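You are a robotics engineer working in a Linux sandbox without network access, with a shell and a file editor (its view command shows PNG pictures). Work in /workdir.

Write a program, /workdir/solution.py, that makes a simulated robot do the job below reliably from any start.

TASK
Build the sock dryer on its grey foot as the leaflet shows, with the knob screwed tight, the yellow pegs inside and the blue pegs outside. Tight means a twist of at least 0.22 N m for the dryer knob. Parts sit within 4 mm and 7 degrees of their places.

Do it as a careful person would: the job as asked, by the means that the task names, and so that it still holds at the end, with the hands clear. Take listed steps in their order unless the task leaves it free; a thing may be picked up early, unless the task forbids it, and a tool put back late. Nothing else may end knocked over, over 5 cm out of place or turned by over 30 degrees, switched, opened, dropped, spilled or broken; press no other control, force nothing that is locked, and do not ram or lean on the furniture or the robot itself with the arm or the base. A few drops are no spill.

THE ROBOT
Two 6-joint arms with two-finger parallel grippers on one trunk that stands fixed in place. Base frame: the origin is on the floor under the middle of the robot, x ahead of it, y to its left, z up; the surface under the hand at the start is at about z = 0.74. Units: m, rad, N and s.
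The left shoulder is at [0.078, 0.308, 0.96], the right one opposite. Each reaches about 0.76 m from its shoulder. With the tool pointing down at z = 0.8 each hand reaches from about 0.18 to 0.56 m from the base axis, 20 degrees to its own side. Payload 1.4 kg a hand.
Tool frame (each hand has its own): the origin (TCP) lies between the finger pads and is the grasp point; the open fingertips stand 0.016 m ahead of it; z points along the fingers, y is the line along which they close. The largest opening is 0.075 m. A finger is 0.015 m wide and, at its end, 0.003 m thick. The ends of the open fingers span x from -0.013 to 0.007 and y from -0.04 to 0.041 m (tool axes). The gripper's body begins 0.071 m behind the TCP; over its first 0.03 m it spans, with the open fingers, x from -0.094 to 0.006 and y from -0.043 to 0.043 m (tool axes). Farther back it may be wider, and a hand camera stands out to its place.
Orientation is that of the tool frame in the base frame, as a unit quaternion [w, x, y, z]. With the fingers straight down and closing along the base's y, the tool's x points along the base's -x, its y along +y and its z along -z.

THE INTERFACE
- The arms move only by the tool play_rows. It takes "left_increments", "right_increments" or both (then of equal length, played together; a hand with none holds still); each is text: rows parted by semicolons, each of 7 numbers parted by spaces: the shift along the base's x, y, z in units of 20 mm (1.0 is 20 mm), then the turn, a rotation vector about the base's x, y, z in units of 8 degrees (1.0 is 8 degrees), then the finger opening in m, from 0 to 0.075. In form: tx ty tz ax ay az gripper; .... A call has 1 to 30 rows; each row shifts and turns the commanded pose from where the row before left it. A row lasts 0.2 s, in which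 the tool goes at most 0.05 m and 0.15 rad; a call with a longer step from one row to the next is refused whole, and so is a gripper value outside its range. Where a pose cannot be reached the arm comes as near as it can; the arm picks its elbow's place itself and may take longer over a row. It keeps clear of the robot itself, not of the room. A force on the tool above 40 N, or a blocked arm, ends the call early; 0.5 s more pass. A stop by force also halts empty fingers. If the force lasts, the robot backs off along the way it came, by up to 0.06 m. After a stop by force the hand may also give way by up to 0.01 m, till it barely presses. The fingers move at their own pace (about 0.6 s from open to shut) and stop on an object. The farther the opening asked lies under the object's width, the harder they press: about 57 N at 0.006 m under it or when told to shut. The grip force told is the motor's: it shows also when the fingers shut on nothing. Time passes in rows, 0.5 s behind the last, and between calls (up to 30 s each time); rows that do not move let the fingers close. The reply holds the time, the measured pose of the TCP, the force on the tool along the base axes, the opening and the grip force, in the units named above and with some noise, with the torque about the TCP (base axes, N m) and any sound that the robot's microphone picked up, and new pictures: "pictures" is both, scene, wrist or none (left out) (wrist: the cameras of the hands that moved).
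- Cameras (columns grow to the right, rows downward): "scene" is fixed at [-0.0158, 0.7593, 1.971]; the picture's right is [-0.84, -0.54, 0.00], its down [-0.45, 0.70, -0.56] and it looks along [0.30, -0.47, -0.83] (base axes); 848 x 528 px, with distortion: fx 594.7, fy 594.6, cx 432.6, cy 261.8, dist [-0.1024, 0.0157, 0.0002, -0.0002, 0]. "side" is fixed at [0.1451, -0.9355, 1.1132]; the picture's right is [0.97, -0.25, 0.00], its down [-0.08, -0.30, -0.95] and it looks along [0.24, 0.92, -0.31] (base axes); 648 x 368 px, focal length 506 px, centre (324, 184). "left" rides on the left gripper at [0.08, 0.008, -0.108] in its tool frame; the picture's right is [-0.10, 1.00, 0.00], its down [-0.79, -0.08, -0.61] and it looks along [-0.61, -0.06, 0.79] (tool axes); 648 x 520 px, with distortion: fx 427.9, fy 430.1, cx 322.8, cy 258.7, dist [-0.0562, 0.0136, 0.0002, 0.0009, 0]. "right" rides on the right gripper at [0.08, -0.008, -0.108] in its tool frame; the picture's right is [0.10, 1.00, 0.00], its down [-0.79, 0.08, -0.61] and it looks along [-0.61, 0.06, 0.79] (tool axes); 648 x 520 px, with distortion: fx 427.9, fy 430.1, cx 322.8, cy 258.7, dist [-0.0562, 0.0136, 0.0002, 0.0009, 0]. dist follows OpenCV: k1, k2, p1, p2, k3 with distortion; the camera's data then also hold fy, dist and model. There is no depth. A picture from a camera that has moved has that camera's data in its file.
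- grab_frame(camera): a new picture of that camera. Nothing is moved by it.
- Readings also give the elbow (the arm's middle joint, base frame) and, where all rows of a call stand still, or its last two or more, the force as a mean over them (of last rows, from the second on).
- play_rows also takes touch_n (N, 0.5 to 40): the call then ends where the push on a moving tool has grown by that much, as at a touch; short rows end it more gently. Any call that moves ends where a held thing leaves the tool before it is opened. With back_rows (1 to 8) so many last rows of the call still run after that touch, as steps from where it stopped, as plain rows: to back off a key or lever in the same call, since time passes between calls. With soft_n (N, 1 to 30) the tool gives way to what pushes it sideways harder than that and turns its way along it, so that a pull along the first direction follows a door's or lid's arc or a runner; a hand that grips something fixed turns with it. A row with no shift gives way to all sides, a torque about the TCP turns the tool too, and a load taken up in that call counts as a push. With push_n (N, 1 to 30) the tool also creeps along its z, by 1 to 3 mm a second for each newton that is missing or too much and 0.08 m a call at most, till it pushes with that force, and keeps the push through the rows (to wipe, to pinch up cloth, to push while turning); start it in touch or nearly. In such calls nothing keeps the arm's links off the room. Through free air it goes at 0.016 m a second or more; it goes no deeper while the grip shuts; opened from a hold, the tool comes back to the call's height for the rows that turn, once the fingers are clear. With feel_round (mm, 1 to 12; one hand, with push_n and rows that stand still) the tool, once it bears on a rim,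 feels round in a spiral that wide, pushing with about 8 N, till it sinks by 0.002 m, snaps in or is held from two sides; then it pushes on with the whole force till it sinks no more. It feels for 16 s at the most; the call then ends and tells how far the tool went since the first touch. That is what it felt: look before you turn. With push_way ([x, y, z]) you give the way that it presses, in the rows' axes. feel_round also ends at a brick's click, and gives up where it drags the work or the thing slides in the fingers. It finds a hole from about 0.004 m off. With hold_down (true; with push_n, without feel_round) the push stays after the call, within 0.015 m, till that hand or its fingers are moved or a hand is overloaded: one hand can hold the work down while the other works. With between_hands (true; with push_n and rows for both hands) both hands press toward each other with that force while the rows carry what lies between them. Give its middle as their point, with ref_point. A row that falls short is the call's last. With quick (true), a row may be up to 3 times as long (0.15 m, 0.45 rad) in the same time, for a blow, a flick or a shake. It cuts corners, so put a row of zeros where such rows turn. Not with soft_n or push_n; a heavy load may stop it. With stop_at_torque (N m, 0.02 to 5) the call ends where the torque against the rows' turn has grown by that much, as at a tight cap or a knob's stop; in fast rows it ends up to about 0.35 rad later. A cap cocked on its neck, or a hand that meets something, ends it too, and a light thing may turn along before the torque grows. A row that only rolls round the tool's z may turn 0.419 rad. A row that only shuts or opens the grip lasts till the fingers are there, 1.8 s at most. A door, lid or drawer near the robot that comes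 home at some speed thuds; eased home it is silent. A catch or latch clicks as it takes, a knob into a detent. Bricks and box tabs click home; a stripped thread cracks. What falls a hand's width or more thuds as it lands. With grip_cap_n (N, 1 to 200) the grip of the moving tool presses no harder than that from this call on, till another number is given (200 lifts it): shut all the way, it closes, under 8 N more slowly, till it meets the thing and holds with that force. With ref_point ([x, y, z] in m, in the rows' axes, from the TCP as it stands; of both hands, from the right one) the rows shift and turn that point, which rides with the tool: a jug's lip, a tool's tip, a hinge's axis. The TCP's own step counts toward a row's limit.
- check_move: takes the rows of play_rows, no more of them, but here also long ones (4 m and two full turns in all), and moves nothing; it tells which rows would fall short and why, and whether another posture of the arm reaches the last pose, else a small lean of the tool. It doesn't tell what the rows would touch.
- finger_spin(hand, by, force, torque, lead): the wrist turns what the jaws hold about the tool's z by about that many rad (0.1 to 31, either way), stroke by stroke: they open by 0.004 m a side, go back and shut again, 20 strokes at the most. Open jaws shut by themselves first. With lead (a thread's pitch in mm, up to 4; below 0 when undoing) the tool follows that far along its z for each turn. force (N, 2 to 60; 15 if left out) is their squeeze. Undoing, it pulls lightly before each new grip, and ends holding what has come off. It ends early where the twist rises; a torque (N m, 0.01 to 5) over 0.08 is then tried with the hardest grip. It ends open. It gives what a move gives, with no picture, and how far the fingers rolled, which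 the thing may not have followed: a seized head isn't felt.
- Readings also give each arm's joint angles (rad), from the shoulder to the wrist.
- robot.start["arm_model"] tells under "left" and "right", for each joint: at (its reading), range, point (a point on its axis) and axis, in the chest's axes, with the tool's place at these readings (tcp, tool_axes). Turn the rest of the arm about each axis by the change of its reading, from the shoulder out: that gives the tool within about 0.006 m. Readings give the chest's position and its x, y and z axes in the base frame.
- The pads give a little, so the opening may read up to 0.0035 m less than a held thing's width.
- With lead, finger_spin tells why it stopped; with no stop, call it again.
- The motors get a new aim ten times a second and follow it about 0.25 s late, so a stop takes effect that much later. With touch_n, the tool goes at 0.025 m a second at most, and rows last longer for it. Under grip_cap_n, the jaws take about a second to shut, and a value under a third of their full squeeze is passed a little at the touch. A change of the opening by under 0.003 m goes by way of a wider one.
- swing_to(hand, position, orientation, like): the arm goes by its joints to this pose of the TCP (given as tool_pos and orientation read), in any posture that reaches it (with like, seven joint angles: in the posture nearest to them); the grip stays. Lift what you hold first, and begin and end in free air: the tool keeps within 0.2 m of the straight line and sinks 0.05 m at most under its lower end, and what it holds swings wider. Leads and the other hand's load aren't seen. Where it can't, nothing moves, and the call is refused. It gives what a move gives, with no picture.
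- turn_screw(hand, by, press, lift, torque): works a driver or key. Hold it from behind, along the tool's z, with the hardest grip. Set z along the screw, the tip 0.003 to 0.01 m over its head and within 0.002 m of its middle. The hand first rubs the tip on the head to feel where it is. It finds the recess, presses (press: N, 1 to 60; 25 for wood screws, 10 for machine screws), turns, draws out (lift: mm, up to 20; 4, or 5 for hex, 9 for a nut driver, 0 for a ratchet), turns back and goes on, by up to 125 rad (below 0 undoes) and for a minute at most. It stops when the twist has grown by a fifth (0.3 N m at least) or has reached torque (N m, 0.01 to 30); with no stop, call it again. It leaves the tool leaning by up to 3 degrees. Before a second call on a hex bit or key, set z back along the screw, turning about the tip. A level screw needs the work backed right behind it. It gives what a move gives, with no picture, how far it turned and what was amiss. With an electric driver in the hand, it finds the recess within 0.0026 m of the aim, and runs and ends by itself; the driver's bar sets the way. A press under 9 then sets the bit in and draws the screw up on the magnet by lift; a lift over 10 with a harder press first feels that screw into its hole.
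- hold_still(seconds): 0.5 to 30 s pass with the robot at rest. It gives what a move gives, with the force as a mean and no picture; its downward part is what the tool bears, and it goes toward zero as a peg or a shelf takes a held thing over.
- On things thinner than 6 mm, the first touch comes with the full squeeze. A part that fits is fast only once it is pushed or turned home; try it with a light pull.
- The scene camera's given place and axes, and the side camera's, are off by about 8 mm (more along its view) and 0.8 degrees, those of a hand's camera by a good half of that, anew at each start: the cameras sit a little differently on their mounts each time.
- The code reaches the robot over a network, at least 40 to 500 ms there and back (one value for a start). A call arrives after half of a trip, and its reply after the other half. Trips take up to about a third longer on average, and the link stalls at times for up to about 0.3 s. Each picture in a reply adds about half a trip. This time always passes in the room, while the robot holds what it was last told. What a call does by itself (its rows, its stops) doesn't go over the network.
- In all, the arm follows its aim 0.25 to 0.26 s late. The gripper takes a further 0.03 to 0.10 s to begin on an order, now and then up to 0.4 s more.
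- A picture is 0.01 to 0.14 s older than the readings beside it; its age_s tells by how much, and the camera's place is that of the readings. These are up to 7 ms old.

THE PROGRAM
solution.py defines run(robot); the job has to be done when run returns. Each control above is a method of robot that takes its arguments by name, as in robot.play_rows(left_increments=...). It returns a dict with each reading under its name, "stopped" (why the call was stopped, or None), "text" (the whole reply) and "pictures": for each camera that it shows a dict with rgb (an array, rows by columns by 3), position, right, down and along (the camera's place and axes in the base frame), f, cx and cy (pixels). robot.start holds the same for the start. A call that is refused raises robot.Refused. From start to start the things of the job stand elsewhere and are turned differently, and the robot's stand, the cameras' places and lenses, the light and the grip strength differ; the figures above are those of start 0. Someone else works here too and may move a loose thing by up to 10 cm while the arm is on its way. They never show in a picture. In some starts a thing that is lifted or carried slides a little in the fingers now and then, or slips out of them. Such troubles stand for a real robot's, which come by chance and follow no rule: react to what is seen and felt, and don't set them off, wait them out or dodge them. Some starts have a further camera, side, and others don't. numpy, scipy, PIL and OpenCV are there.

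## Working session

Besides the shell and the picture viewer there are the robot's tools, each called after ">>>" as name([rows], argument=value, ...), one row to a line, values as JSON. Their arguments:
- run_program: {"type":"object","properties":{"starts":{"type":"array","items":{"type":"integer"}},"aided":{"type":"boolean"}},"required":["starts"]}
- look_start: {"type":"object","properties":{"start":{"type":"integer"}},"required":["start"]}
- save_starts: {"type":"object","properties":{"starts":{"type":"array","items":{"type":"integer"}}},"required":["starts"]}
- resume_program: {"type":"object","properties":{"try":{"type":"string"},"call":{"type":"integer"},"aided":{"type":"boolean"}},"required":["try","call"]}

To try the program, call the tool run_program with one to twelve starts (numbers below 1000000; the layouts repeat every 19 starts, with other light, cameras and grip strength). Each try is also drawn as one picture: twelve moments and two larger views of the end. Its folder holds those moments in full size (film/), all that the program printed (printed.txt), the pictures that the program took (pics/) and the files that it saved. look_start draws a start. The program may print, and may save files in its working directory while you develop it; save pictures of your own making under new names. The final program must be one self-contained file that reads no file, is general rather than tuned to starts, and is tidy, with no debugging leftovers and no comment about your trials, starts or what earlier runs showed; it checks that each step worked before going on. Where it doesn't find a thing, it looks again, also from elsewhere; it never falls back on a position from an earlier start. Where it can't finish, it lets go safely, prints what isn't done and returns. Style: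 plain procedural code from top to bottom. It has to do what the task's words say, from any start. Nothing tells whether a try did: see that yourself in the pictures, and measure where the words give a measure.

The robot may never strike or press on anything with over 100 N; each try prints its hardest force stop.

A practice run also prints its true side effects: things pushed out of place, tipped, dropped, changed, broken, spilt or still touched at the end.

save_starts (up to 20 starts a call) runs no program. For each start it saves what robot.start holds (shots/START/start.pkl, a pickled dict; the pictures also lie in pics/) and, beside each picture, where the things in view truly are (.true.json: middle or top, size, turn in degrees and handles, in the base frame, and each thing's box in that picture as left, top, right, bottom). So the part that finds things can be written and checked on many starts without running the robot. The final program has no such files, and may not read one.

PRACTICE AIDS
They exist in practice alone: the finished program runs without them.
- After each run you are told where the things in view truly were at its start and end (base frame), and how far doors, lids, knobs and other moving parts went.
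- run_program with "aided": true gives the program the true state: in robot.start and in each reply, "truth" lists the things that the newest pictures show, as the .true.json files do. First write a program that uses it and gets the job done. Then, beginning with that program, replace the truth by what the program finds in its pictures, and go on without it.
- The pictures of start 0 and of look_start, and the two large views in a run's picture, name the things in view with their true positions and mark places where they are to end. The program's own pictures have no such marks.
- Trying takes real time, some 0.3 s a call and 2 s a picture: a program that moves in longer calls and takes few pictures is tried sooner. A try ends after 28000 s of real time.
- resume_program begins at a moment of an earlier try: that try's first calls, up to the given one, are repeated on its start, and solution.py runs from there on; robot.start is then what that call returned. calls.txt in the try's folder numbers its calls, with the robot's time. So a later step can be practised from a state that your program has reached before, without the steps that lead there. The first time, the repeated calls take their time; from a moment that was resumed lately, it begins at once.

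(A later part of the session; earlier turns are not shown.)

```bash
cd /workdir && cat src/60_plan.py src/40_room.py
```

```text
# ---------------------------------------------------------------- choosing grips

STANDOFF = 0.045
FINGER_GAP = 0.006
HOVER = 0.016
STROKE = 110 * DEG
LINE_OF_SIGHT = np.linspace([0.08, 0, -0.107], [0, 0, STANDOFF], 8)
AWKWARD = 5.0   # the cost of a grip across the corners; it only serves to move a thing to a better spot


def grips_about(centre, closing, width, depths, cost=0.0, placing=True, step=10):
    """Grips from all round one closing line, as rows: tool pose in the part's frame, width, cost, fit for placing."""
    y = np.array(closing, float)
    down = unit(y * y[2] - UP) if abs(y[2]) < 0.99 else np.array([0, 1.0, 0])
    rows = []
    for angle in np.arange(0, 360, step) * DEG:
        z = np.cos(angle) * down + np.sin(angle) * np.cross(down, y)
        rows += [(frame(np.cross(y, z), y, z, (centre - depth * z) * MM), width * MM, cost + 0.04 * depth, placing) for depth in depths]
    return rows


def list_grips(kind):
    X, Y = np.eye(3)[:2]
    all_round = turns(24)[:, :3, 0]
    if kind == 'foot':
        return [g for y in all_round for g in grips_about(UP * 35, y, 34, [7])]
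    if kind == 'dish':
        return [g for y in all_round for g in grips_about(UP * 16, y, 46.3, [7])]
    if kind == 'knob':
        return [g for y in all_round for g in grips_about(UP * 9, y, 40, [11.5, 13])]
    if kind == 'hub':
        return ([g for y in all_round for g in grips_about(UP * 12, y, 56, [7, 12])] +
                [g for x in all_round[3::6] for s in (1, -1) for g in grips_about(UP * 11 + 20 * x, s * UP, 22, [9], 1, False, 15)])
    if kind == 'post':
        return [g for y in (X, Y, -X, -Y) for z, cost in ((166, 0), (150, 0.3), (105, 0.5), (50, 0.8))
                for g in grips_about(UP * z, y, 16, [4, 11], cost, step=6)]
    if kind == 'arm':
        return ([g for x in (14, 24, 34, 47, 64, 85) for s in (1, -1)
                 for g in grips_about(X * x + UP * 5, s * Y, 18, [6, 10, 13], 0.012 * abs(x - 26))] +
                [g for x, cost in ((14, 0.1), (25, 0), (64, 0), (96, 0.4)) for s in (1, -1)
                 for g in grips_about(X * x + UP * 5, s * UP, 10, [9.5, 13], cost, False)] +
                [g for x in (14, 26, 64, 97) for s in (1, -1) for roll in (-77, -66, -46, -35, -20, 20, 35, 46, 66, 77)
                 for g in grips_about(X * x + UP * 5, s * turn(0, roll * DEG)[:3, 1], 19.5 if abs(roll) < 50 else 14,
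                                      [8, 11] if abs(roll) < 50 else [12, 16], AWKWARD, False, 15)])
    return ([g for z in (7, 8.5, 10) for s in (1, -1) for g in grips_about(UP * z, s * X, 22, [10, 13], 0.15 * (z - 7), step=5)] +
            [g for z in (7, 8.5) for s in (1, -1) for g in grips_about(UP * z, s * Y, 14, [10, 13], 0.15 * (z - 7))] +
            [g for y, width in ((X, 15.5), (-X, 15.5), (Y, 9), (-Y, 9)) for z in (-8, -30)
             for g in grips_about(UP * z, y, width - (z < -20) * abs(y[0]) * 2.5, [8, 13], 0.6, False, 15)])


# For each kind: how deep it goes into its place, the point that goes in first, and the tool's best lean for that.
FITS = dict(foot=(0, (0, 0, 0), 0), dish=(0.0335, (0, 0, 0), 5), post=(0.036, (0, 0, 0), 12), hub=(0.041, (0, 0, 0), 15),
            arm=(0.02, (0, 0, -0.02), 15), knob=(0.009, (0, 0, 0), 20),
            yellow=(0.052, (0, 0, -0.052), 25), blue=(0.052, (0, 0, -0.052), 25))


def grips(kind):
    """The grips that leave the fingers clear of the part itself."""
    model = MODELS[kind]
    if 'grips' not in model:
        poses, widths, costs, placing = (np.array(column) for column in zip(*list_grips(kind)))
        clear = np.min([gap_to(gripper_balls(poses @ shift(-UP * back), widths + 2 * FINGER_GAP), model, EYE)
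                        for back in (0, 0.02, STANDOFF)], 0) > 0.0018
        lean = np.arctan2(-poses[:, 2, 0], -poses[:, 2, 2]) / DEG
        placing &= (lean > -25) & (lean < 66)
        extra = np.where(placing, 0.5 * ((lean - FITS[kind][2]) / 25) ** 2, np.inf)
        model['grips'] = dict(pose=poses[clear], width=widths[clear], cost=costs[clear], placing=extra[clear],
                              firm=np.where(costs < AWKWARD, costs, np.inf)[clear])
    return model['grips']


def reach_cost(hand, poses):
    """poses: for each choice, the key poses of the tool. Gives the cost of reaching them, and the joint angles."""
    q = joints_for(hand, poses, 2)
    room = slack(q).min(-1)
    return np.where(room > 0.05, 4 * np.maximum(0.3 - room, 0), np.inf), q


def stance_costs(hand, poses, openings, costs, ignore, count=300, least=0.0018, room=ROOM):
    """Adds the costs of reach and of tight room to the cheapest choices; all others become infinite."""
    total = np.full(len(poses), np.inf)
    some = np.nonzero(np.isfinite(costs))[0]
    reach, q = reach_cost(hand, poses[some])
    order = np.argsort(costs[some] + reach)[:np.isfinite(reach).sum()]
    for first in range(0, len(order), count):
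        k = order[first:first + count]
        gap = clearance(arm_balls(hand, q[k], poses[some[k]], openings[some[k], None]), ignore, room).min(1)
        total[some[k]] = np.where(gap > least, costs[some[k]] + reach[k] + 60 * np.maximum(0.006 - gap, 0), np.inf)
        if np.isfinite(total).sum() > count / 3:
            break
    return total


def lifted(name, on, at):
    """The tool poses at which a thing gripped at these is free: out of its hole, or off the table and away from the robot's plate."""
    if on:
        return shift(UP * (0.055 if name in ('post', 'hub') else 0.066)) @ at
    return shift(np.clip(0.225 - at[..., 0, 3], 0, 0.06), 0, 0.04) @ at if name != 'foot' else at


def taking_costs(hand, name, T, costs, count=300, room=ROOM):
    """The cost of each grip for taking a thing up from the pose T, or setting it down there."""
    table = grips(PARTS[name]['kind'])
    at = T @ table['pose']
    keys = np.stack([at, at @ shift(-UP * 0.02), at @ shift(-UP * STANDOFF), lifted(name, PARTS[name]['on'], at)], 1)
    behind_plate = block_distance(np.array([PLATE]) * MM, carry(keys, LINE_OF_SIGHT)).min((1, 2)) < 0.006
    costs = np.where(at[:, 2, 2] < -0.2, costs + 0.5 * (1 + at[:, 2, 2]) + 1.5 * behind_plate, np.inf)
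    return stance_costs(hand, keys, table['width'] + 2 * FINGER_GAP, costs, [name], count, room=room)


def placing_costs(hand, name, poses, widths, costs, goals, count=300, least=0.0018):
    """The cost of each grip (rows) for fitting the thing at each goal (columns)."""
    at = (np.array(goals)[None] @ poses[:, None]).reshape(-1, 4, 4)
    over = shift(UP * (FITS[PARTS[name]['kind']][0] + HOVER)) @ at
    keys = [at, at @ shift(-UP * 0.035), over]
    if PARTS[name]['kind'] == 'knob':
        keys += [goals[0] @ turn(2, -angle) @ inv(goals[0]) @ at for angle in (STROKE / 2, STROKE)]
    keys = np.stack(keys, 1)
    total = stance_costs(hand, keys, np.repeat(widths + 0.008, len(goals)), np.repeat(costs, len(goals)), [name], count, least)
    return total.reshape(len(poses), len(goals))


def plan_direct(name, goals, T=None):
    """The best way to take a thing and fit it with one grip: cost, hand, the grip's number, the goal's number."""
    table, T = grips(PARTS[name]['kind']), PARTS[name]['T'] if T is None else T
    best = (np.inf, None, None, None)
    for hand in SIDE:
        costs = taking_costs(hand, name, T, table['cost'] + table['placing'] + PARTS[name]['failed'], 600)
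        some = np.argsort(costs)[:min(np.isfinite(costs).sum(), 4000 // len(goals))]
        if len(some):
            total = placing_costs(hand, name, table['pose'][some], table['width'][some], costs[some], goals)
            k, goal = np.unravel_index(total.argmin(), total.shape)
            best = min(best, (total.min(), hand, some[k], goal), key=lambda b: b[0])
    return best


def spread_choice(costs, poses, count):
    """Cheap grips that differ from each other."""
    chosen, apart = [], np.full(len(poses), 1.5)
    for _ in range(min(count, np.isfinite(costs).sum())):
        chosen.append(np.where(apart > 0, costs - 1.2 * apart, np.inf).argmin())
        apart = np.minimum(apart, (np.abs(poses - poses[chosen[-1]])[:, :3] @ [0.5, 0.5, 0.5, 20]).max(1))
    return np.array(chosen, int)


def plan_meeting(name, giver, held, held_width, takes, take_costs, tries=3):
    """Where the other hand can take a thing over: cost, the taker's grip number, the thing's pose."""
    table, taker, random = grips(PARTS[name]['kind']), OTHER[giver], STATE['random']
    backs = shift(-UP * np.array([[0], [0.02], [STANDOFF]]))
    giving = gripper_balls(held @ backs, held_width + 2 * FINGER_GAP)
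    taking = gripper_balls(table['pose'][takes, None] @ backs, table['width'][takes, None] + 2 * FINGER_GAP)
    gaps = np.minimum(gap_between(taking, (giving[0][0], giving[1])).min(1), gap_between((taking[0][:, :1], taking[1]), giving).min(1))
    costs = np.where(gaps > 0.012, take_costs + 25 * np.maximum(0.03 - gaps, 0), np.inf)
    count = 600 * tries
    best = (np.inf, None, None)
    for k in np.argsort(costs)[:min(np.isfinite(costs).sum(), tries)]:
        R = turn(2, random.uniform(-np.pi, np.pi, count)) @ turn(1, np.pi - random.uniform(0, 1.5, count))
        T = R @ turn(2, random.uniform(-np.pi, np.pi, count)) @ inv(held)
        T = T[(T @ table['pose'][takes[k]])[:, 2, 2] < 0.1]
        T = shift(random.uniform([0.26, -0.22, 0.83], [0.5, 0.25, 1.05], (len(T), 3))) @ T
        keys = {giver: (T @ held)[:, None] @ backs[::2], taker: (T @ table['pose'][takes[k]])[:, None] @ backs[::2]}
        reach = {hand: reach_cost(hand, keys[hand]) for hand in SIDE}
        total = costs[k] + reach[giver][0] + reach[taker][0] + 2 * (T[:, 2, 3] - 0.83)
        some = np.argsort(total)[:min(np.isfinite(total).sum(), 60)]
        if len(some):
            balls = {hand: arm_balls(hand, reach[hand][1][some], keys[hand][some], 0.04) for hand in SIDE}
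            wrists = [(centres[:, 0, ABOVE_GRIPPER], radii[ABOVE_GRIPPER]) for centres, radii in balls.values()]
            gap = np.min([clearance(b, [name]).min(1) for b in balls.values()] +
                         [clearance(load_balls(name, T[some]), [name]), gap_between(*wrists) + 0.01], 0)
            total = np.where(gap > 0.025, total[some], np.inf)
            best = min(best, (total.min(), takes[k], T[some[total.argmin()]]), key=lambda b: b[0])
    return best


def takers(hand, name, goals):
    """Grips with which a hand could fit the thing, and their costs."""
    table = grips(PARTS[name]['kind'])
    some = np.nonzero(np.isfinite(table['placing']))[0]
    costs = placing_costs(hand, name, table['pose'][some], table['width'][some], (table['cost'] + table['placing'])[some],
                          goals[::1 + len(goals) // 9], 1800).min(1)
    chosen = spread_choice(costs, table['pose'][some], 40)
    return some[chosen], costs[chosen]


def plan_hand_over(name, goals):
    """The best way to take a thing with one hand and fit it with the other: cost, the first hand, its grip's number."""
    table = grips(PARTS[name]['kind'])
    best = (np.inf, None, None)
    for giver in SIDE:
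        costs = taking_costs(giver, name, PARTS[name]['T'], table['firm'] + PARTS[name]['failed'], 1500)
        gives = spread_choice(costs, table['pose'], 14)
        takes, take_costs = takers(OTHER[giver], name, goals) if len(gives) else ([], [])
        for k in gives if len(takes) else []:
            if costs[k] + take_costs.min() < best[0]:
                meeting = plan_meeting(name, giver, table['pose'][k], table['width'][k], takes, take_costs)
                best = min(best, (costs[k] + meeting[0], giver, k), key=lambda b: b[0])
    return best


# ---------------------------------------------------------------- where the parts belong

SOCKET_FLOOR = 0.016


def places_for(kind):
    """The free places for a part of this kind, as (thing it goes on, its pose in that thing's frame)."""
    if kind == 'dish':
        return [('foot', shift(UP * 0.0185) @ T) for T in turns(24)]
    if kind == 'post':
        return [('foot', shift(UP * SOCKET_FLOOR) @ T) for T in turns(4)]
    if kind == 'hub':
        return [('post', shift(UP * 0.177) @ T) for T in turns(4)]
    if kind == 'knob':
        return [('hub', shift(UP * 0.032) @ T) for T in turns(24)]
    if kind == 'arm':
        places = [('hub', T @ shift([0.0181, 0, 0.022])) for T in turns(4)]
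    else:
        places = [(arm, shift([SLOTS[kind == 'blue'], 0, 0.01]) @ T) for arm in fitted('arm') for T in turns(2)]
    filled = [PARTS[name]['T'][:3, 3] for name in fitted(kind)]
    return [(on, seat) for on, seat in places if all(norm((PARTS[on]['T'] @ seat)[:3, 3] - p) > 0.015 for p in filled)]


def goals_for(kind):
    return [PARTS[on]['T'] @ seat for on, seat in places_for(kind)]


# ---------------------------------------------------------------- keeping clear of things
# The hand and what it holds are balls (x, y, z, radius); all else is blocks.

FINGER_ROWS = [(14.5, -5.5, 5, 1.5), (9, -10.5, 4.3, 2), (2, -15, 3.7, 2.6), (-6, -22, 3, 3.3), (-15, -29, 2, 4.5),
               (-26, -38, 0, 6.8), (-39, -52, -3, 9.5), (-54, -74, -6, 12.5)]
FINGER_BALLS = [(x, s * r, z, r) for s in (1, -1) for z, a, b, r in FINGER_ROWS for x in np.linspace(a, b, 4)]
BODY_BALLS = [(x, y, -75, 15) for x in (-74, -54, -34, -14) for y in (-36, -12, 12, 36)]
BODY_BALLS += [(x, y, z, 6) for x in (-88, 0) for y in (-38, 38) for z in (-76, -96)]
BODY_BALLS += [(-44, 0, -112, 48), (-44, 0, -165, 46), (82, 0, -118, 24), (48, 0, -118, 18), (17, 0, -113, 20)]
HAND_BALLS = np.array(FINGER_BALLS + BODY_BALLS) * MM
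FINGER_SIDES = np.r_[np.sign(HAND_BALLS[:len(FINGER_BALLS), 1]), np.zeros(len(BODY_BALLS))]
FOREARM_BALLS = np.outer(np.linspace(0, 1, 6), [-0.06, 0, 0.245])
MOTOR_BALLS = np.array([(-0.072, 0, 0.078), (-0.068, 0, 0.04), (-0.035, 0, 0.035)])
ABOVE_GRIPPER = slice(len(HAND_BALLS) - 5, None)
# the table, the wall, the robot's plate, column and shoulders, and the neighbours' things to the left and right
ROOM = np.array([(500, 0, 600, 1500, 500, 740), (1040, 0, 200, 1500, 500, 1800), np.add(PLATE, (0, 0, 9, 0, -5, 0)), (0, 0, 60, 0, 800, 1800),
                 (60, 300, 55, 0, 800, 1000), (60, -300, 55, 0, 800, 1000), (500, 950, 600, 300, 500, 800),
                 (500, -910, 600, 300, 500, 840)]) * MM
HOME = {hand: pointing([0.24, 0.46 * s, 0.97], 35 * DEG * s, 0) for hand, s in SIDE.items()}
JOINT_REACH = np.array([0.45, 0.45, 0.4, 0.3, 0.22, 0.12])
DRAWN_IN = np.array([0, -0.15, 1.5, 1.0, 1.57, 0])   # joint angles that hold the hand high


def stuffing(model):
    """Balls that fill a model."""
    if 'balls' not in model:
        balls = []
        for x, y, hx, hy, z0, z1 in model['blocks']:
            half = np.array([hx, hy if hy > 0 else hx, (z1 - z0) / 2])
            r = min(half.min(), 0.008)
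            pitch = max(1.5 * r, 0.17 * min(half[:2]))
            grid = np.stack(np.meshgrid(*[np.linspace(r - h, h - r, int(np.ceil(2 * (h - r) / pitch - 0.2)) + 1)
                                          for h in half]), -1).reshape(-1, 3)
            if hy <= 0:
                out = norm(grid[:, :2])
                grid = (grid * np.c_[np.tile(np.minimum(1, (hx - r) / (out + 1e-9))[:, None], 2), np.ones(len(out))])[out >= -hy]
            balls.append(np.c_[grid + [x, y, (z0 + z1) / 2], np.full(len(grid), r)])
        model['balls'] = np.vstack(balls)
    return model['balls']


def gripper_balls(T, opening):
    """Centres and radii of the gripper's balls at the tool poses T."""
    spread = np.multiply.outer(np.asarray(opening) / 2, FINGER_SIDES)[..., None] * [0, 1, 0]
    return carry(T, HAND_BALLS[:, :3] + spread), HAND_BALLS[:, 3]


def load_balls(name, T):
    balls = stuffing(PARTS[name]['model'])
    return carry(T, balls[:, :3]), balls[:, 3]


def together(*sets):
    return np.concatenate([s[0] for s in sets], -2), np.concatenate([s[1] for s in sets])


def arm_balls(hand, q, T, opening):
    _, fore, wrist, _ = links(hand, q)
    return together(gripper_balls(T, opening), (carry(fore, FOREARM_BALLS), np.full(len(FOREARM_BALLS), 0.05)),
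                    (carry(wrist, MOTOR_BALLS), np.full(len(MOTOR_BALLS), 0.037)))


def present_balls(hand, q):
    """The arm at the joint angles q, with its present opening and load."""
    H, T = HANDS[hand], tool_at(hand, q)
    balls = arm_balls(hand, q, T, H['width'])
    return together(balls, load_balls(H['holds'], T @ H['grasp'])) if H['holds'] else balls


def block_distance(blocks, points):
    best = np.full(points.shape[:-1], 9.0)
    for x, y, hx, hy, z0, z1 in blocks:
        dx, dy, c = points[..., 0] - x, points[..., 1] - y, np.abs(points[..., 2] - (z0 + z1) / 2) - (z1 - z0) / 2
        if hy > 0:
            a, b = np.abs(dx) - hx, np.abs(dy) - hy
        else:
            a = np.hypot(dx, dy) - hx
            b = -hy - hx - a if hy < 0 else a * 0 - 1
        outside = np.sqrt(np.maximum(a, 0) ** 2 + np.maximum(b, 0) ** 2 + np.maximum(c, 0) ** 2)
        best = np.minimum(best, outside + np.minimum(np.maximum(np.maximum(a, b), c), 0))
    return best


def gap_to(balls, model, T):
    """For each pose, the gap between the balls and a thing; gaps over 5 cm all count the same."""
    centres, radii = balls
    gaps = np.full(centres.shape[:-1], 0.05)
    near = ((centres - carry(T, model['middle'])) ** 2).sum(-1) < (model['size'] + 0.05 + radii) ** 2
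    if near.any():
        gaps[near] = block_distance(model['blocks'], carry(inv(T), centres[near])) - np.broadcast_to(radii, near.shape)[near]
    return np.minimum(gaps.min(-1), 0.05)


def gap_between(balls, others):
    """The same for two sets of balls."""
    (a, ra), (b, rb) = balls, others
    square = (a * a).sum(-1)[..., :, None] + (b * b).sum(-1)[..., None, :] - 2 * a @ np.swapaxes(b, -1, -2)
    return np.minimum((np.sqrt(np.maximum(square, 0)) - ra[:, None] - rb).min((-1, -2)), 0.05)


def clearance(balls, ignore=(), room=ROOM):
    gaps = [gap_to(balls, part['model'], part['T']) for name, part in PARTS.items()
            if name not in ignore and part['state'] != 'held']
    return np.min(gaps + [(block_distance(room, balls[0]) - balls[1]).min(-1, initial=0.05)], 0)


def gap_to_other_hand(hand, balls):
    """The robot wants more room between its own arms than the balls say."""
    return gap_between(balls, present_balls(OTHER[hand], HANDS[OTHER[hand]]['q'])) - 0.004


def travel_gap(hand, q):
    balls = present_balls(hand, q)
    return np.minimum(clearance(balls), gap_to_other_hand(hand, balls))


def route(hand, goal, margin):
    """Corners of a free joint path to the goal, or None. Two trees of free ways grow from its ends till they meet."""
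    ends = np.array([HANDS[hand]['q'], goal])
    end_gaps, end_places = travel_gap(hand, ends), tool_at(hand, ends)[:, :3, 3]

    def free_part(a, b):
        """The points from a toward b that can be reached, and whether b is among them."""
        way = np.linspace(a, b, int(np.abs((b - a) * JOINT_REACH).sum() / 0.014) + 3)
        for first in range(1, len(way), 16):
            q = way[first:first + 16]
            away = norm(tool_at(hand, q)[:, None, :3, 3] - end_places)
            free = travel_gap(hand, q) >= np.minimum(margin, (end_gaps - 0.0015 + 8 * margin * away).min(1))
            if not free.all():
                return way[:first + free.argmin()], False
        return way, True

    def grow(tree, target):
        nearest = min(tree, key=lambda way: norm((way[-1] - target) * JOINT_REACH))
        points, arrived = free_part(nearest[-1], target)
        branches = [[*nearest, q] for q in (points[::-6] if arrived else points[-2:0:-6])]
        tree += branches
        return branches[0] if branches else None, arrived

    if free_part(*ends)[1]:
        return list(ends)
    random, trees = STATE['random'], [[[q]] for q in ends]
    targets = ends[0] + np.clip(random.uniform(-0.3, 1.3, (500, 1)), 0, 1) * (ends[1] - ends[0])
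    targets += random.uniform(0, 1, (500, 1)) * (DRAWN_IN - targets) * [0, 1, 1, 0.5, 0.5, 0]
    targets += random.normal(size=(500, 6)) * [0.3, 0.3, 0.3, 0.35, 0.25, 0.3] * np.linspace(0.6, 2, 500)[:, None]
    for k, target in enumerate(targets[slack(targets) > 0.04]):
        out, _ = grow(trees[k % 2], target)
        back, met = grow(trees[1 - k % 2], out[-1]) if out else (None, False)
        if met:
            way = out + back[-2::-1]
            return cut_corners(way[::-1] if k % 2 else way, lambda a, b: free_part(a, b)[1])
    return None


def cut_corners(way, is_free):
    for _ in range(2):
        points = [q for a, b in zip(way, way[1:]) for q in np.linspace(b, a, 4, endpoint=False)[::-1]]
        way, first = [way[0]], 0
        while first < len(points):
            first = next((k for k in range(len(points) - 1, first, -1) if is_free(way[-1], points[k])), first) + 1
            way.append(points[first - 1])
        way.reverse()
    return way


def travel(hand, T, may_park=True):
    """Takes the tool to the pose T by a free way; an idle hand that is in the way is parked first."""
    goal, other = joints_for(hand, T), OTHER[hand]
    if slack(goal) < 0:
        raise Trouble('out of reach')
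    may_park = may_park and not HANDS[other]['holds'] and not parked(other)
    corners = None
    if not may_park or gap_to_other_hand(hand, present_balls(hand, goal)) > 0.012:
        corners = route(hand, goal, 0.022)
    if corners is None and may_park:
        park(other)
    if corners is None and travel_gap(hand, goal) < -0.007:
        raise Trouble('no room at the goal')
    for margin in (0.022, 0.012, 0.005):
        corners = corners or route(hand, goal, margin)
    if corners is None:
        raise Trouble('no free way')
    legs = [paced(hand, leg, 0.026 if HANDS[hand]['holds'] else 0.036) for leg in zip(corners, corners[1:])]
    stopped = follow({hand: np.vstack([np.vstack([leg, leg[-1]]) for leg in legs])})
    if stopped:
        raise Trouble('stopped on the way: %s' % stopped)


def make_way(hand, path):
    """Parks the other hand if it is idle and the path leads toward it."""
    gaps = gap_to_other_hand(hand, present_balls(hand, np.array(path)))
    if gaps.min() < min(0.02, gaps[0] - 0.001) and not HANDS[OTHER[hand]]['holds']:
        park(OTHER[hand])


def parked(hand):
    return norm(tool(hand)[:3, 3] - HOME[hand][:3, 3]) < 0.03


def park(hand):
    if not parked(hand):
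        travel(hand, HOME[hand], may_park=False)
```

```bash
cd /workdir && cat src/50_find.py
```

```text
# ---------------------------------------------------------------- finding things

CELL = 0.005
GRID = np.stack(np.meshgrid(np.arange(0.15, 0.84, CELL), np.arange(-0.64, 0.66, CELL), indexing='ij'), -1)
ROUGH = [0.04, 0.04, 0.025, 0.07, 0.07, 0.15]
FINE = [0.006, 0.006, 0.003, 0.012, 0.012, 0.12]
FIXTURES = ('stand', 'rack', 'block', 'leaflet')


def lying(kind, pose, height):
    """A resting pose with the model's middle over the origin at this height (mm)."""
    return shift(UP * height * MM) @ pose @ shift(-MODELS[kind]['middle'])


def turns(count, period=2 * np.pi):
    return turn(2, np.arange(count) * period / count)


def either_way(poses):
    return [turn(2, yaw * DEG) @ T for T in poses for yaw in (0, 180)]


SQUARE = list(turns(8, np.pi / 2))
AS_LAID_OUT = dict(
    foot=SQUARE, dish=[EYE], hub=SQUARE, knob=[EYE], block=SQUARE, stand=either_way([EYE]), rack=[EYE], leaflet=[EYE],
    arm=either_way([lying('arm', turn(0, np.pi / 2), 9), lying('arm', turn(0, -np.pi / 2), 9),
                    lying('arm', turn(1, 11 * DEG), 6.4), lying('arm', EYE, 19.5)]))
FALLEN = dict(
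    arm=either_way([lying('arm', turn(0, np.pi), 14.5)]), hub=[lying('hub', T @ turn(0, np.pi), 11) for T in SQUARE],
    knob=[lying('knob', turn(0, np.pi), 9.5)], post=either_way([lying('post', turn(1, np.pi / 2), 8)]),
    **{colour: either_way([lying(colour, turn(1, 92.5 * DEG) @ turn(2, np.pi / 2), 5.9), lying(colour, turn(1, 83 * DEG), 7.6)])
       for colour in ('yellow', 'blue')})
# What gives a kind away from above: colours, their height, and patches (x, y, hx, hy) of them; hy = 0 is a disc.
CUES = dict(foot=([PLAIN], 0.018, [(0, 0, 66, 0)]), dish=([TEAL], 0.01, [(0, 0, 114, 0)]), hub=([TEAL], 0.014, [(0, 0, 28, 0)]),
            knob=([TEAL], 0.009, [(0, 0, 20, 0)]), block=([WOOD], 0.025, [(0, 0, 42, 0)]), arm=([PLAIN], 0.016, [(0, 0, 54, 9)]),
            stand=([YELLOW, BLUE], 0.075, [(*T[:2, 3] / MM, 11, 8) for T in STAND_PLACES]),
            rack=([WOOD], 0.014, [(0, s * 30, 90, 7) for s in (1, -1)]), leaflet=([PLAIN], 0.002, [(12, 0, 12, 213)]),
            post=([PLAIN], 0.012, [(0, 0, 100, 8)]), yellow=([YELLOW], 0.008, [(0, 0, 30, 7)]), blue=([BLUE], 0.008, [(0, 0, 30, 7)]))


def add_part(name, kind, T, on=None):
    PARTS[name] = dict(kind=kind, model=MODELS[kind], T=T, on=on, state='fixed' if kind in FIXTURES else 'loose', mark=None,
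                       failed=0, homes=[])


def riders(name):
    return [other for other, part in PARTS.items() if part['on'] == name and part['state'] == 'loose']


def appearance(name):
    """The drawing to fit for a thing, and the things in it: the stand has its pegs' heads, the block its post."""
    part = PARTS[name]
    others = riders(name) if part['kind'] in ('stand', 'block') else []
    return joined(part['model'], [(HEADS.get(PARTS[o]['kind'], PARTS[o]['model']), inv(part['T']) @ PARTS[o]['T'])
                                  for o in others]), [name, *others]


def as_laid_out(kind):
    if kind == 'leaflet':
        return dict(MODELS[kind], solids=[])
    if kind == 'stand':
        return joined(MODELS[kind], [(HEADS[colour], T) for colour, T in zip(STAND_PEGS, STAND_PLACES)])
    return joined(MODELS[kind], [(MODELS['post'], POST_IN_BLOCK)] if kind == 'block' else [])


def covers_for(pic, middle, size, leave_out=(), margin=0.8 * MM):
    """All that may hide a thing of this size from the camera."""
    eye = pic['T'][:3, 3]
    way = middle - eye
    covers = own_covers(pic) + [(gripper_solids(pic['other_width']), pic['other_tool'], 0.003)]
    for name, part in PARTS.items():
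        to = middle_of(part) - eye
        along = np.clip(to @ way / (way @ way), 0, 1)
        if name not in leave_out and norm(to - along * way) < part['model']['size'] + size + 0.005:
            covers.append((part['model']['solids'], part['T'], margin))
    return covers


def from_above(pictures, colours, height):
    """How much of the colours the pictures show at each cell of the grid, and how often the cell was seen."""
    points = np.c_[GRID.reshape(-1, 2), np.full(GRID[..., 0].size, height)]
    total, count = np.zeros(len(points)), np.zeros(len(points))
    for pic in pictures:
        covers = own_covers(pic, 3 * MM) + [(p['model']['solids'], p['T'], 0.008 if name == 'leaflet' else 0.003)
                                            for name, p in PARTS.items() if name != 'rack' and p['on'] != 'stand']
        uv, seen = in_view(pic, points, covers)
        total[seen] += np.max([colour_at(pic, colour, uv[seen]) for colour in colours], 0)
        count += seen
    return (total / np.maximum(count, 1)).reshape(GRID.shape[:2]), count.reshape(GRID.shape[:2])


def proposals(pictures, cue, level=TABLE):
    """Places where the pictures show the cue with other colours round it: (match, pose), the best first."""
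    colours, height, patches = cue
    amount, count = from_above(pictures, colours, level + height)
    reach = int(max(np.hypot(abs(x) + hx, abs(y) + hy) for x, y, hx, hy in patches) * MM / CELL) + 8
    cells = np.stack(np.meshgrid(*[np.arange(-reach, reach + 1) * CELL] * 2, [0], indexing='ij'), -1)[:, :, 0]
    blocks = np.array([(*patch, -999, 999) for patch in patches]) * MM
    yaws = np.arange(-90, 90, 6) * DEG if patches[0][3] else np.zeros(1)
    seen = (count > 0).astype(np.float32)
    matches = []
    for yaw in yaws:
        local = cells @ turn(2, yaw)[:3, :3]
        out = block_distance(blocks, local)
        inside, around = out < 0.001, (out > 0.007) & (out < 0.02 + 0.1 * height)
        if patches[0][3] > 100:
            around &= local[..., 0] < 0.015
        match = 0
        for sign, area in ((1, inside), (-1, around)):
            kernel = (area / area.sum()).astype(np.float32)
            known = cv2.filter2D(seen, -1, kernel, borderType=cv2.BORDER_CONSTANT)
            match = match + sign * cv2.filter2D(amount.astype(np.float32), -1, kernel, borderType=cv2.BORDER_CONSTANT) / (0.25 + 0.75 * known)
        matches.append(match)
    best, which = np.max(matches, 0), np.argmax(matches, 0)
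    peaks = np.argwhere((best >= cv2.dilate(best, np.ones((7, 7), np.uint8))) & (best > 0.22))
    return sorted([(best[i, j], shift([*GRID[i, j], level]) @ turn(2, yaws[which[i, j]])) for i, j in peaks], key=lambda p: -p[0])


def range_to(pic, point):
    return norm(point - pic['T'][:3, 3])


def at_height(pic, T, point, height):
    """Slides a pose along the line of sight till its point (part frame) is at this height."""
    at = carry(T, point)
    way = at - pic['T'][:3, 3]
    return shift(way * (height - at[2]) / min(way[2], -0.05)) @ T


def track(pic, model, guess, doubt, reach, leave_out=(), about=None, yaws=(0,)):
    """Fits a drawing that is expected within reach (m) of the guess, at one of the yaws. The doubt holds about its middle or the given point."""
    middle = carry(guess, model['middle'])
    covers = covers_for(pic, middle, model['size'] + reach, leave_out)
    best = scan(pic, model, guess @ turn(2, yaws), int(min(reach * pic['f'] / range_to(pic, middle), 70)) + 2, covers)
    if not best:
        return dict(NO_FIT, T=guess)
    spans = (10, 8, 6, 4, 3, 2, 2) if reach > 0.02 else (6, 4, 3, 2, 2)
    return fit(pic, model, guess, shift(middle if about is None else about), doubt, covers, best[0][1], spans)


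def best_views(pictures, model, T, leave_out=()):
    """The pictures that show a good share of the thing, the best first."""
    middle, points = carry(T, model['middle']), carry(T, model['edges'][::3, :3])
    shares = [in_view(pic, points, covers_for(pic, middle, model['size'], leave_out))[1].mean() for pic in pictures]
    order = np.argsort([range_to(pic, middle) - 0.6 * share for pic, share in zip(pictures, shares)])
    return [pictures[k] for k in order if shares[k] > 0.35]


def is_long(model):
    """Whether the thing's turn on the table is plain from its outline."""
    return (model['blocks'][:, 3] > 0).any() and model['size'] > 0.03


def identify(pictures, model, place, rests, rough=False, leave_out=()):
    """Tries the resting poses at a place. Gives how well the pictures bear out the best, its pose and its fits."""
    views = best_views(pictures, model, place @ rests[0], leave_out)[:9 if rough else 4]
    doubt = ROUGH if rough else FINE
    best = (0, None, [])
    for pic in views[:2]:
        middle = carry(place @ rests[0], model['middle'])
        covers = covers_for(pic, middle, model['size'] + 0.02, leave_out)
        reach = int(min((0.04 if rough else 0.018) * pic['f'] / range_to(pic, middle), 60))
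        swings = turn(2, np.arange(-15, 16, 5) * DEG) if len(rests) > 1 and is_long(model) else [EYE]
        tried = [(*hit, rest) for rest in rests for hit in scan(pic, model, place @ swings @ rest, reach, covers)[:1]]
        for _, T, rest in sorted(tried, key=lambda t: -t[0])[:4]:
            T = at_height(pic, T, model['middle'], carry(place @ rest, model['middle'])[2])
            first = fit(pic, model, T, shift(carry(T, model['middle'])), doubt, covers, None, (10, 8, 6, 4, 3, 2))
            if first['score'] < 0.3:
                continue
            base = first['T'] @ inv(rest)
            T = shift([*base[:2, 3], place[2, 3]]) @ turn(2, heading(base)) @ rest
            fits = [(view, track(view, model, T, doubt, 0.05 if rough else 0.011, leave_out)) for view in views]
            support = sum(f['score'] * f['shown'] for _, f in fits) / (30 + sum(f['shown'] for _, f in fits))
            best = max(best, (support, T, fits), key=lambda b: b[0])
        if best[0] > 0.8:
            break
    return best


def note(name, T, fits, doubt=ON_TABLE):
    """Takes a thing's new place and lets its sightings count in the calibration."""
    set_pose(name, T)
    new_mark(name, doubt)
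    for pic, found in fits:
        if found['score'] > 0.55 and found['count'] > 30:
            add_sighting(pic, PARTS[name]['mark'], found)


def names_of(kind):
    return [name for name, part in PARTS.items() if part['kind'] == kind]


def missing():
    return [kind for kind, wanted in WANTED.items() if len(names_of(kind)) < wanted and kind not in STATE['absent']]


def fitted(kind):
    return [name for name in names_of(kind) if PARTS[name]['state'] == 'fitted']


def forget(name):
    for other in [other for other, part in PARTS.items() if part['on'] == name]:
        forget(other)
    del PARTS[name]


def taken(model, T):
    """Whether a known thing fills the place of this one."""
    balls = stuffing(model)
    return clearance((carry(T, balls[:, :3]), balls[:, 3])) < -0.007


def discover(pictures, kind, sure, first_time):
    """Adds the missing things of a kind. At first all lie as laid out; later they may have fallen, also into the dish."""
    rough = first_time and kind in ('foot', 'dish', 'stand')
    rests = AS_LAID_OUT.get(kind, []) + ([] if first_time else FALLEN.get(kind, []))
    groups = [[pic] for pic in pictures] if rough else [pictures]
    places = [p for group in groups for p in proposals(group, CUES[kind])[:10]]
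    if kind in FALLEN and 'dish' in PARTS and not first_time:
        dish = PARTS['dish']['T']
        places += [p for p in proposals(pictures, CUES[kind], dish[2, 3] + 0.0032) if norm((p[1] - dish)[:2, 3]) < 0.11]
    doubtful = []
    for _, place in sorted(places, key=lambda p: -p[0])[:4 + 2 * WANTED[kind]] if rests else []:
        if kind in missing() and all(norm(middle_of(PARTS[o]) - place[:3, 3]) > 0.03 for o in names_of(kind)):
            found = identify(pictures, as_laid_out(kind), place, rests, rough)
            if found[0] > 0.65:
                enter(pictures, kind, found, rough)
            elif found[0] > sure:
                doubtful.append(found)
    for found in sorted(doubtful, key=lambda f: -f[0]):
        enter(pictures, kind, found, rough)


def enter(pictures, kind, found, rough):
    _, T, fits = found
    if kind not in missing() or kind in FALLEN and taken(MODELS[kind], T):
        return
    name = kind if WANTED[kind] == 1 else next(kind + str(k) for k in range(9) if kind + str(k) not in PARTS)
    add_part(name, kind, T)
    note(name, T, [] if kind == 'leaflet' else fits)
    if kind == 'block':
        add_part('post', 'post', T @ POST_IN_BLOCK, on=name)
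    if kind == 'stand':
        for k, (colour, place) in enumerate(zip(STAND_PEGS, STAND_PLACES)):
            add_part(colour + str(k), colour, T @ place, on=name)
    calibrate(8 if rough else 2)
    for pic in pictures:
        place_camera(pic)


# The large things come first: they calibrate the arms for the small ones.
WANTED = dict(foot=1, dish=1, stand=1, block=1, leaflet=1, hub=1, knob=1, rack=1, arm=4, post=1, yellow=4, blue=4)


def discover_all(pictures, sure, first_time):
    for kind in WANTED:
        if kind in missing():
            discover(pictures, kind, sure, first_time)


# ---------------------------------------------------------------- looking

SURVEY = [((0.23, 0.38, 0.96), -70, 0), ((0.29, 0.17, 1.0), -30, -2), ((0.36, 0.16, 0.97), -15, 14),
          ((0.36, 0.42, 0.98), 5, 12), ((0.24, 0.22, 0.96), 70, 0)]


def share_seen(hand, T, points, leave_out):
    """The share of the points that the hand's camera would see from the tool pose T."""
    pic = dict(HANDS[hand]['lens'], tool=T, T=T @ HANDS[hand]['mount'], width=OPEN,
               other_tool=tool(OTHER[hand]), other_width=HANDS[OTHER[hand]]['width'])
    middle = points.mean(0)
    return in_view(pic, points, covers_for(pic, middle, norm(points - middle).max(), leave_out, 0.003))[1].mean()


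def viewpoints(hand, points, near, far, leave_out=(), liking=lambda sight: -0.3 * sight[:, 2]):
    """Free poses for a look at the points, as (merit, share seen, hand, tool pose). liking judges lines of sight."""
    random, count, middle = STATE['random'], 1500, points.mean(0)
    R = pointing(np.zeros((count, 3)), random.uniform(-np.pi, np.pi, count), random.uniform(-30, 50, count) * DEG)
    R = R @ turn(0, random.normal(0, 0.15, count))
    rays = unit(np.c_[random.uniform(-0.12, 0.12, count), random.uniform(-0.35, 0.1, count), np.ones(count)])
    poses = shift(middle - carry(R @ HANDS[hand]['mount'] @ shift(rays * random.uniform(near, far, (count, 1))), np.zeros(3))) @ R
    poses[0] = tool(hand)
    q = joints_for(hand, poses, 2)
    way = middle - (poses @ HANDS[hand]['mount'])[:, :3, 3]
    merit = liking(unit(way)) - 1.5 * norm(way) - 0.25 * norm((q - HANDS[hand]['q']) * JOINT_REACH) + np.minimum(slack(q), 0.25)
    order, best = np.argsort(-merit)[slack(q[np.argsort(-merit)]) > 0.08], []
    for first in range(0, len(order), 150):
        if len(best) < 30:
            some = order[first:first + 150]
            balls = arm_balls(hand, q[some], poses[some], OPEN)
            best += list(some[(clearance(balls) > 0.026) & (gap_to_other_hand(hand, balls) > 0.044)][:40])
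    shares = [share_seen(hand, poses[k], points, leave_out) for k in best]
    return [(merit[k] + 2 * share, share, hand, poses[k]) for k, share in zip(best, shares)]


def free_hands():
    return [hand for hand in SIDE if not HANDS[hand]['holds']]


def picture_of(points, near=0.2, far=0.36, leave_out=(), **options):
    """Takes a picture of the points with the free hand that can see them best."""
    views = [(-9, 0, None, None)]
    for farther in (0, 0.08, 0.18):
        views += [view for hand in free_hands() for view in viewpoints(hand, points, near + farther / 2, far + farther, leave_out, **options)]
        _, share, hand, T = max(views, key=lambda v: v[0])
        if share > 0.5:
            break
    if hand is None:
        raise Trouble('no place to look from')
    if norm(twist(inv(tool(hand)) @ T)) > 0.01:
        travel(hand, T)
    if HANDS[hand]['opening'] < OPEN:
        fingers(hand, OPEN)
    return take_picture(hand)


def next_to_see(pictures, kind, near, tried):
    """Points round the likeliest place of a missing thing: where its colour shows, or where no picture has looked."""
    colours, height, _ = CUES[kind]
    amount, count = from_above(pictures, colours, TABLE + height)
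    points = np.dstack([GRID, np.full(count.shape, TABLE + height)])
    bare = clearance((points.reshape(-1, 1, 3) + UP * 0.004, np.zeros(1))).reshape(count.shape) > 0.004
    bare &= (GRID[..., 0] > 0.165) & (GRID[..., 0] < 0.76) & (np.abs(GRID[..., 1]) < 0.56)
    interest = cv2.GaussianBlur(bare * (amount * 5 + (count == 0)), (0, 0), 0.04 / CELL)
    interest *= 1 / (1 + (norm(GRID - near[:2]) / (0.6 if near[2] == 0 else 0.12)) ** 2)
    for place in tried:
        interest *= 1 - 0.9 * np.exp(-0.5 * (norm(GRID - place) / 0.06) ** 2)
    tried.append(GRID.reshape(-1, 2)[interest.argmax()])
    return points[::3, ::3][(bare & (norm(GRID - tried[-1]) < 0.09))[::3, ::3]]


def search(pictures, near, first_time=False):
    """Looks from one place after another till all things are known."""
    tried = []
    for attempt in range(12):
        if pictures:
            discover_all(pictures, 0.65 if attempt < 3 else 0.55 if attempt < 7 else 0.47, first_time)
        if not missing():
            return
        try:
            pictures.append(picture_of(next_to_see(pictures, missing()[0], near, tried), 0.24, 0.4))
        except Trouble as trouble:
            print('looking elsewhere:', trouble)
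    print('not found so far:', ', '.join(missing()))
    STATE['absent'] += [kind for kind in missing() if kind in ('rack', 'leaflet')]


def survey(robot):
    """Both hands look over the table from a few places high above it."""
    pictures = [take_picture(hand, robot.start['pictures'][hand]) for hand in SIDE]
    for position, yaw, lean in SURVEY:
        poses = {hand: pointing(np.multiply(position, [1, s, 1]), yaw * s * DEG, lean * DEG) for hand, s in SIDE.items()}
        follow({hand: paced(hand, straight(hand, poses[hand])) for hand in SIDE})
        pictures += [take_picture(hand) for hand in SIDE]
    for hand in SIDE:
        own = [pic for pic in pictures if pic['hand'] == hand]
        learn_table_colour(hand, own)
        learn_mount(hand, own[:4])
        HANDS[hand]['lens'] = own[0]
    search([place_camera(pic) for pic in pictures], STATE['lost_at'], True)
```

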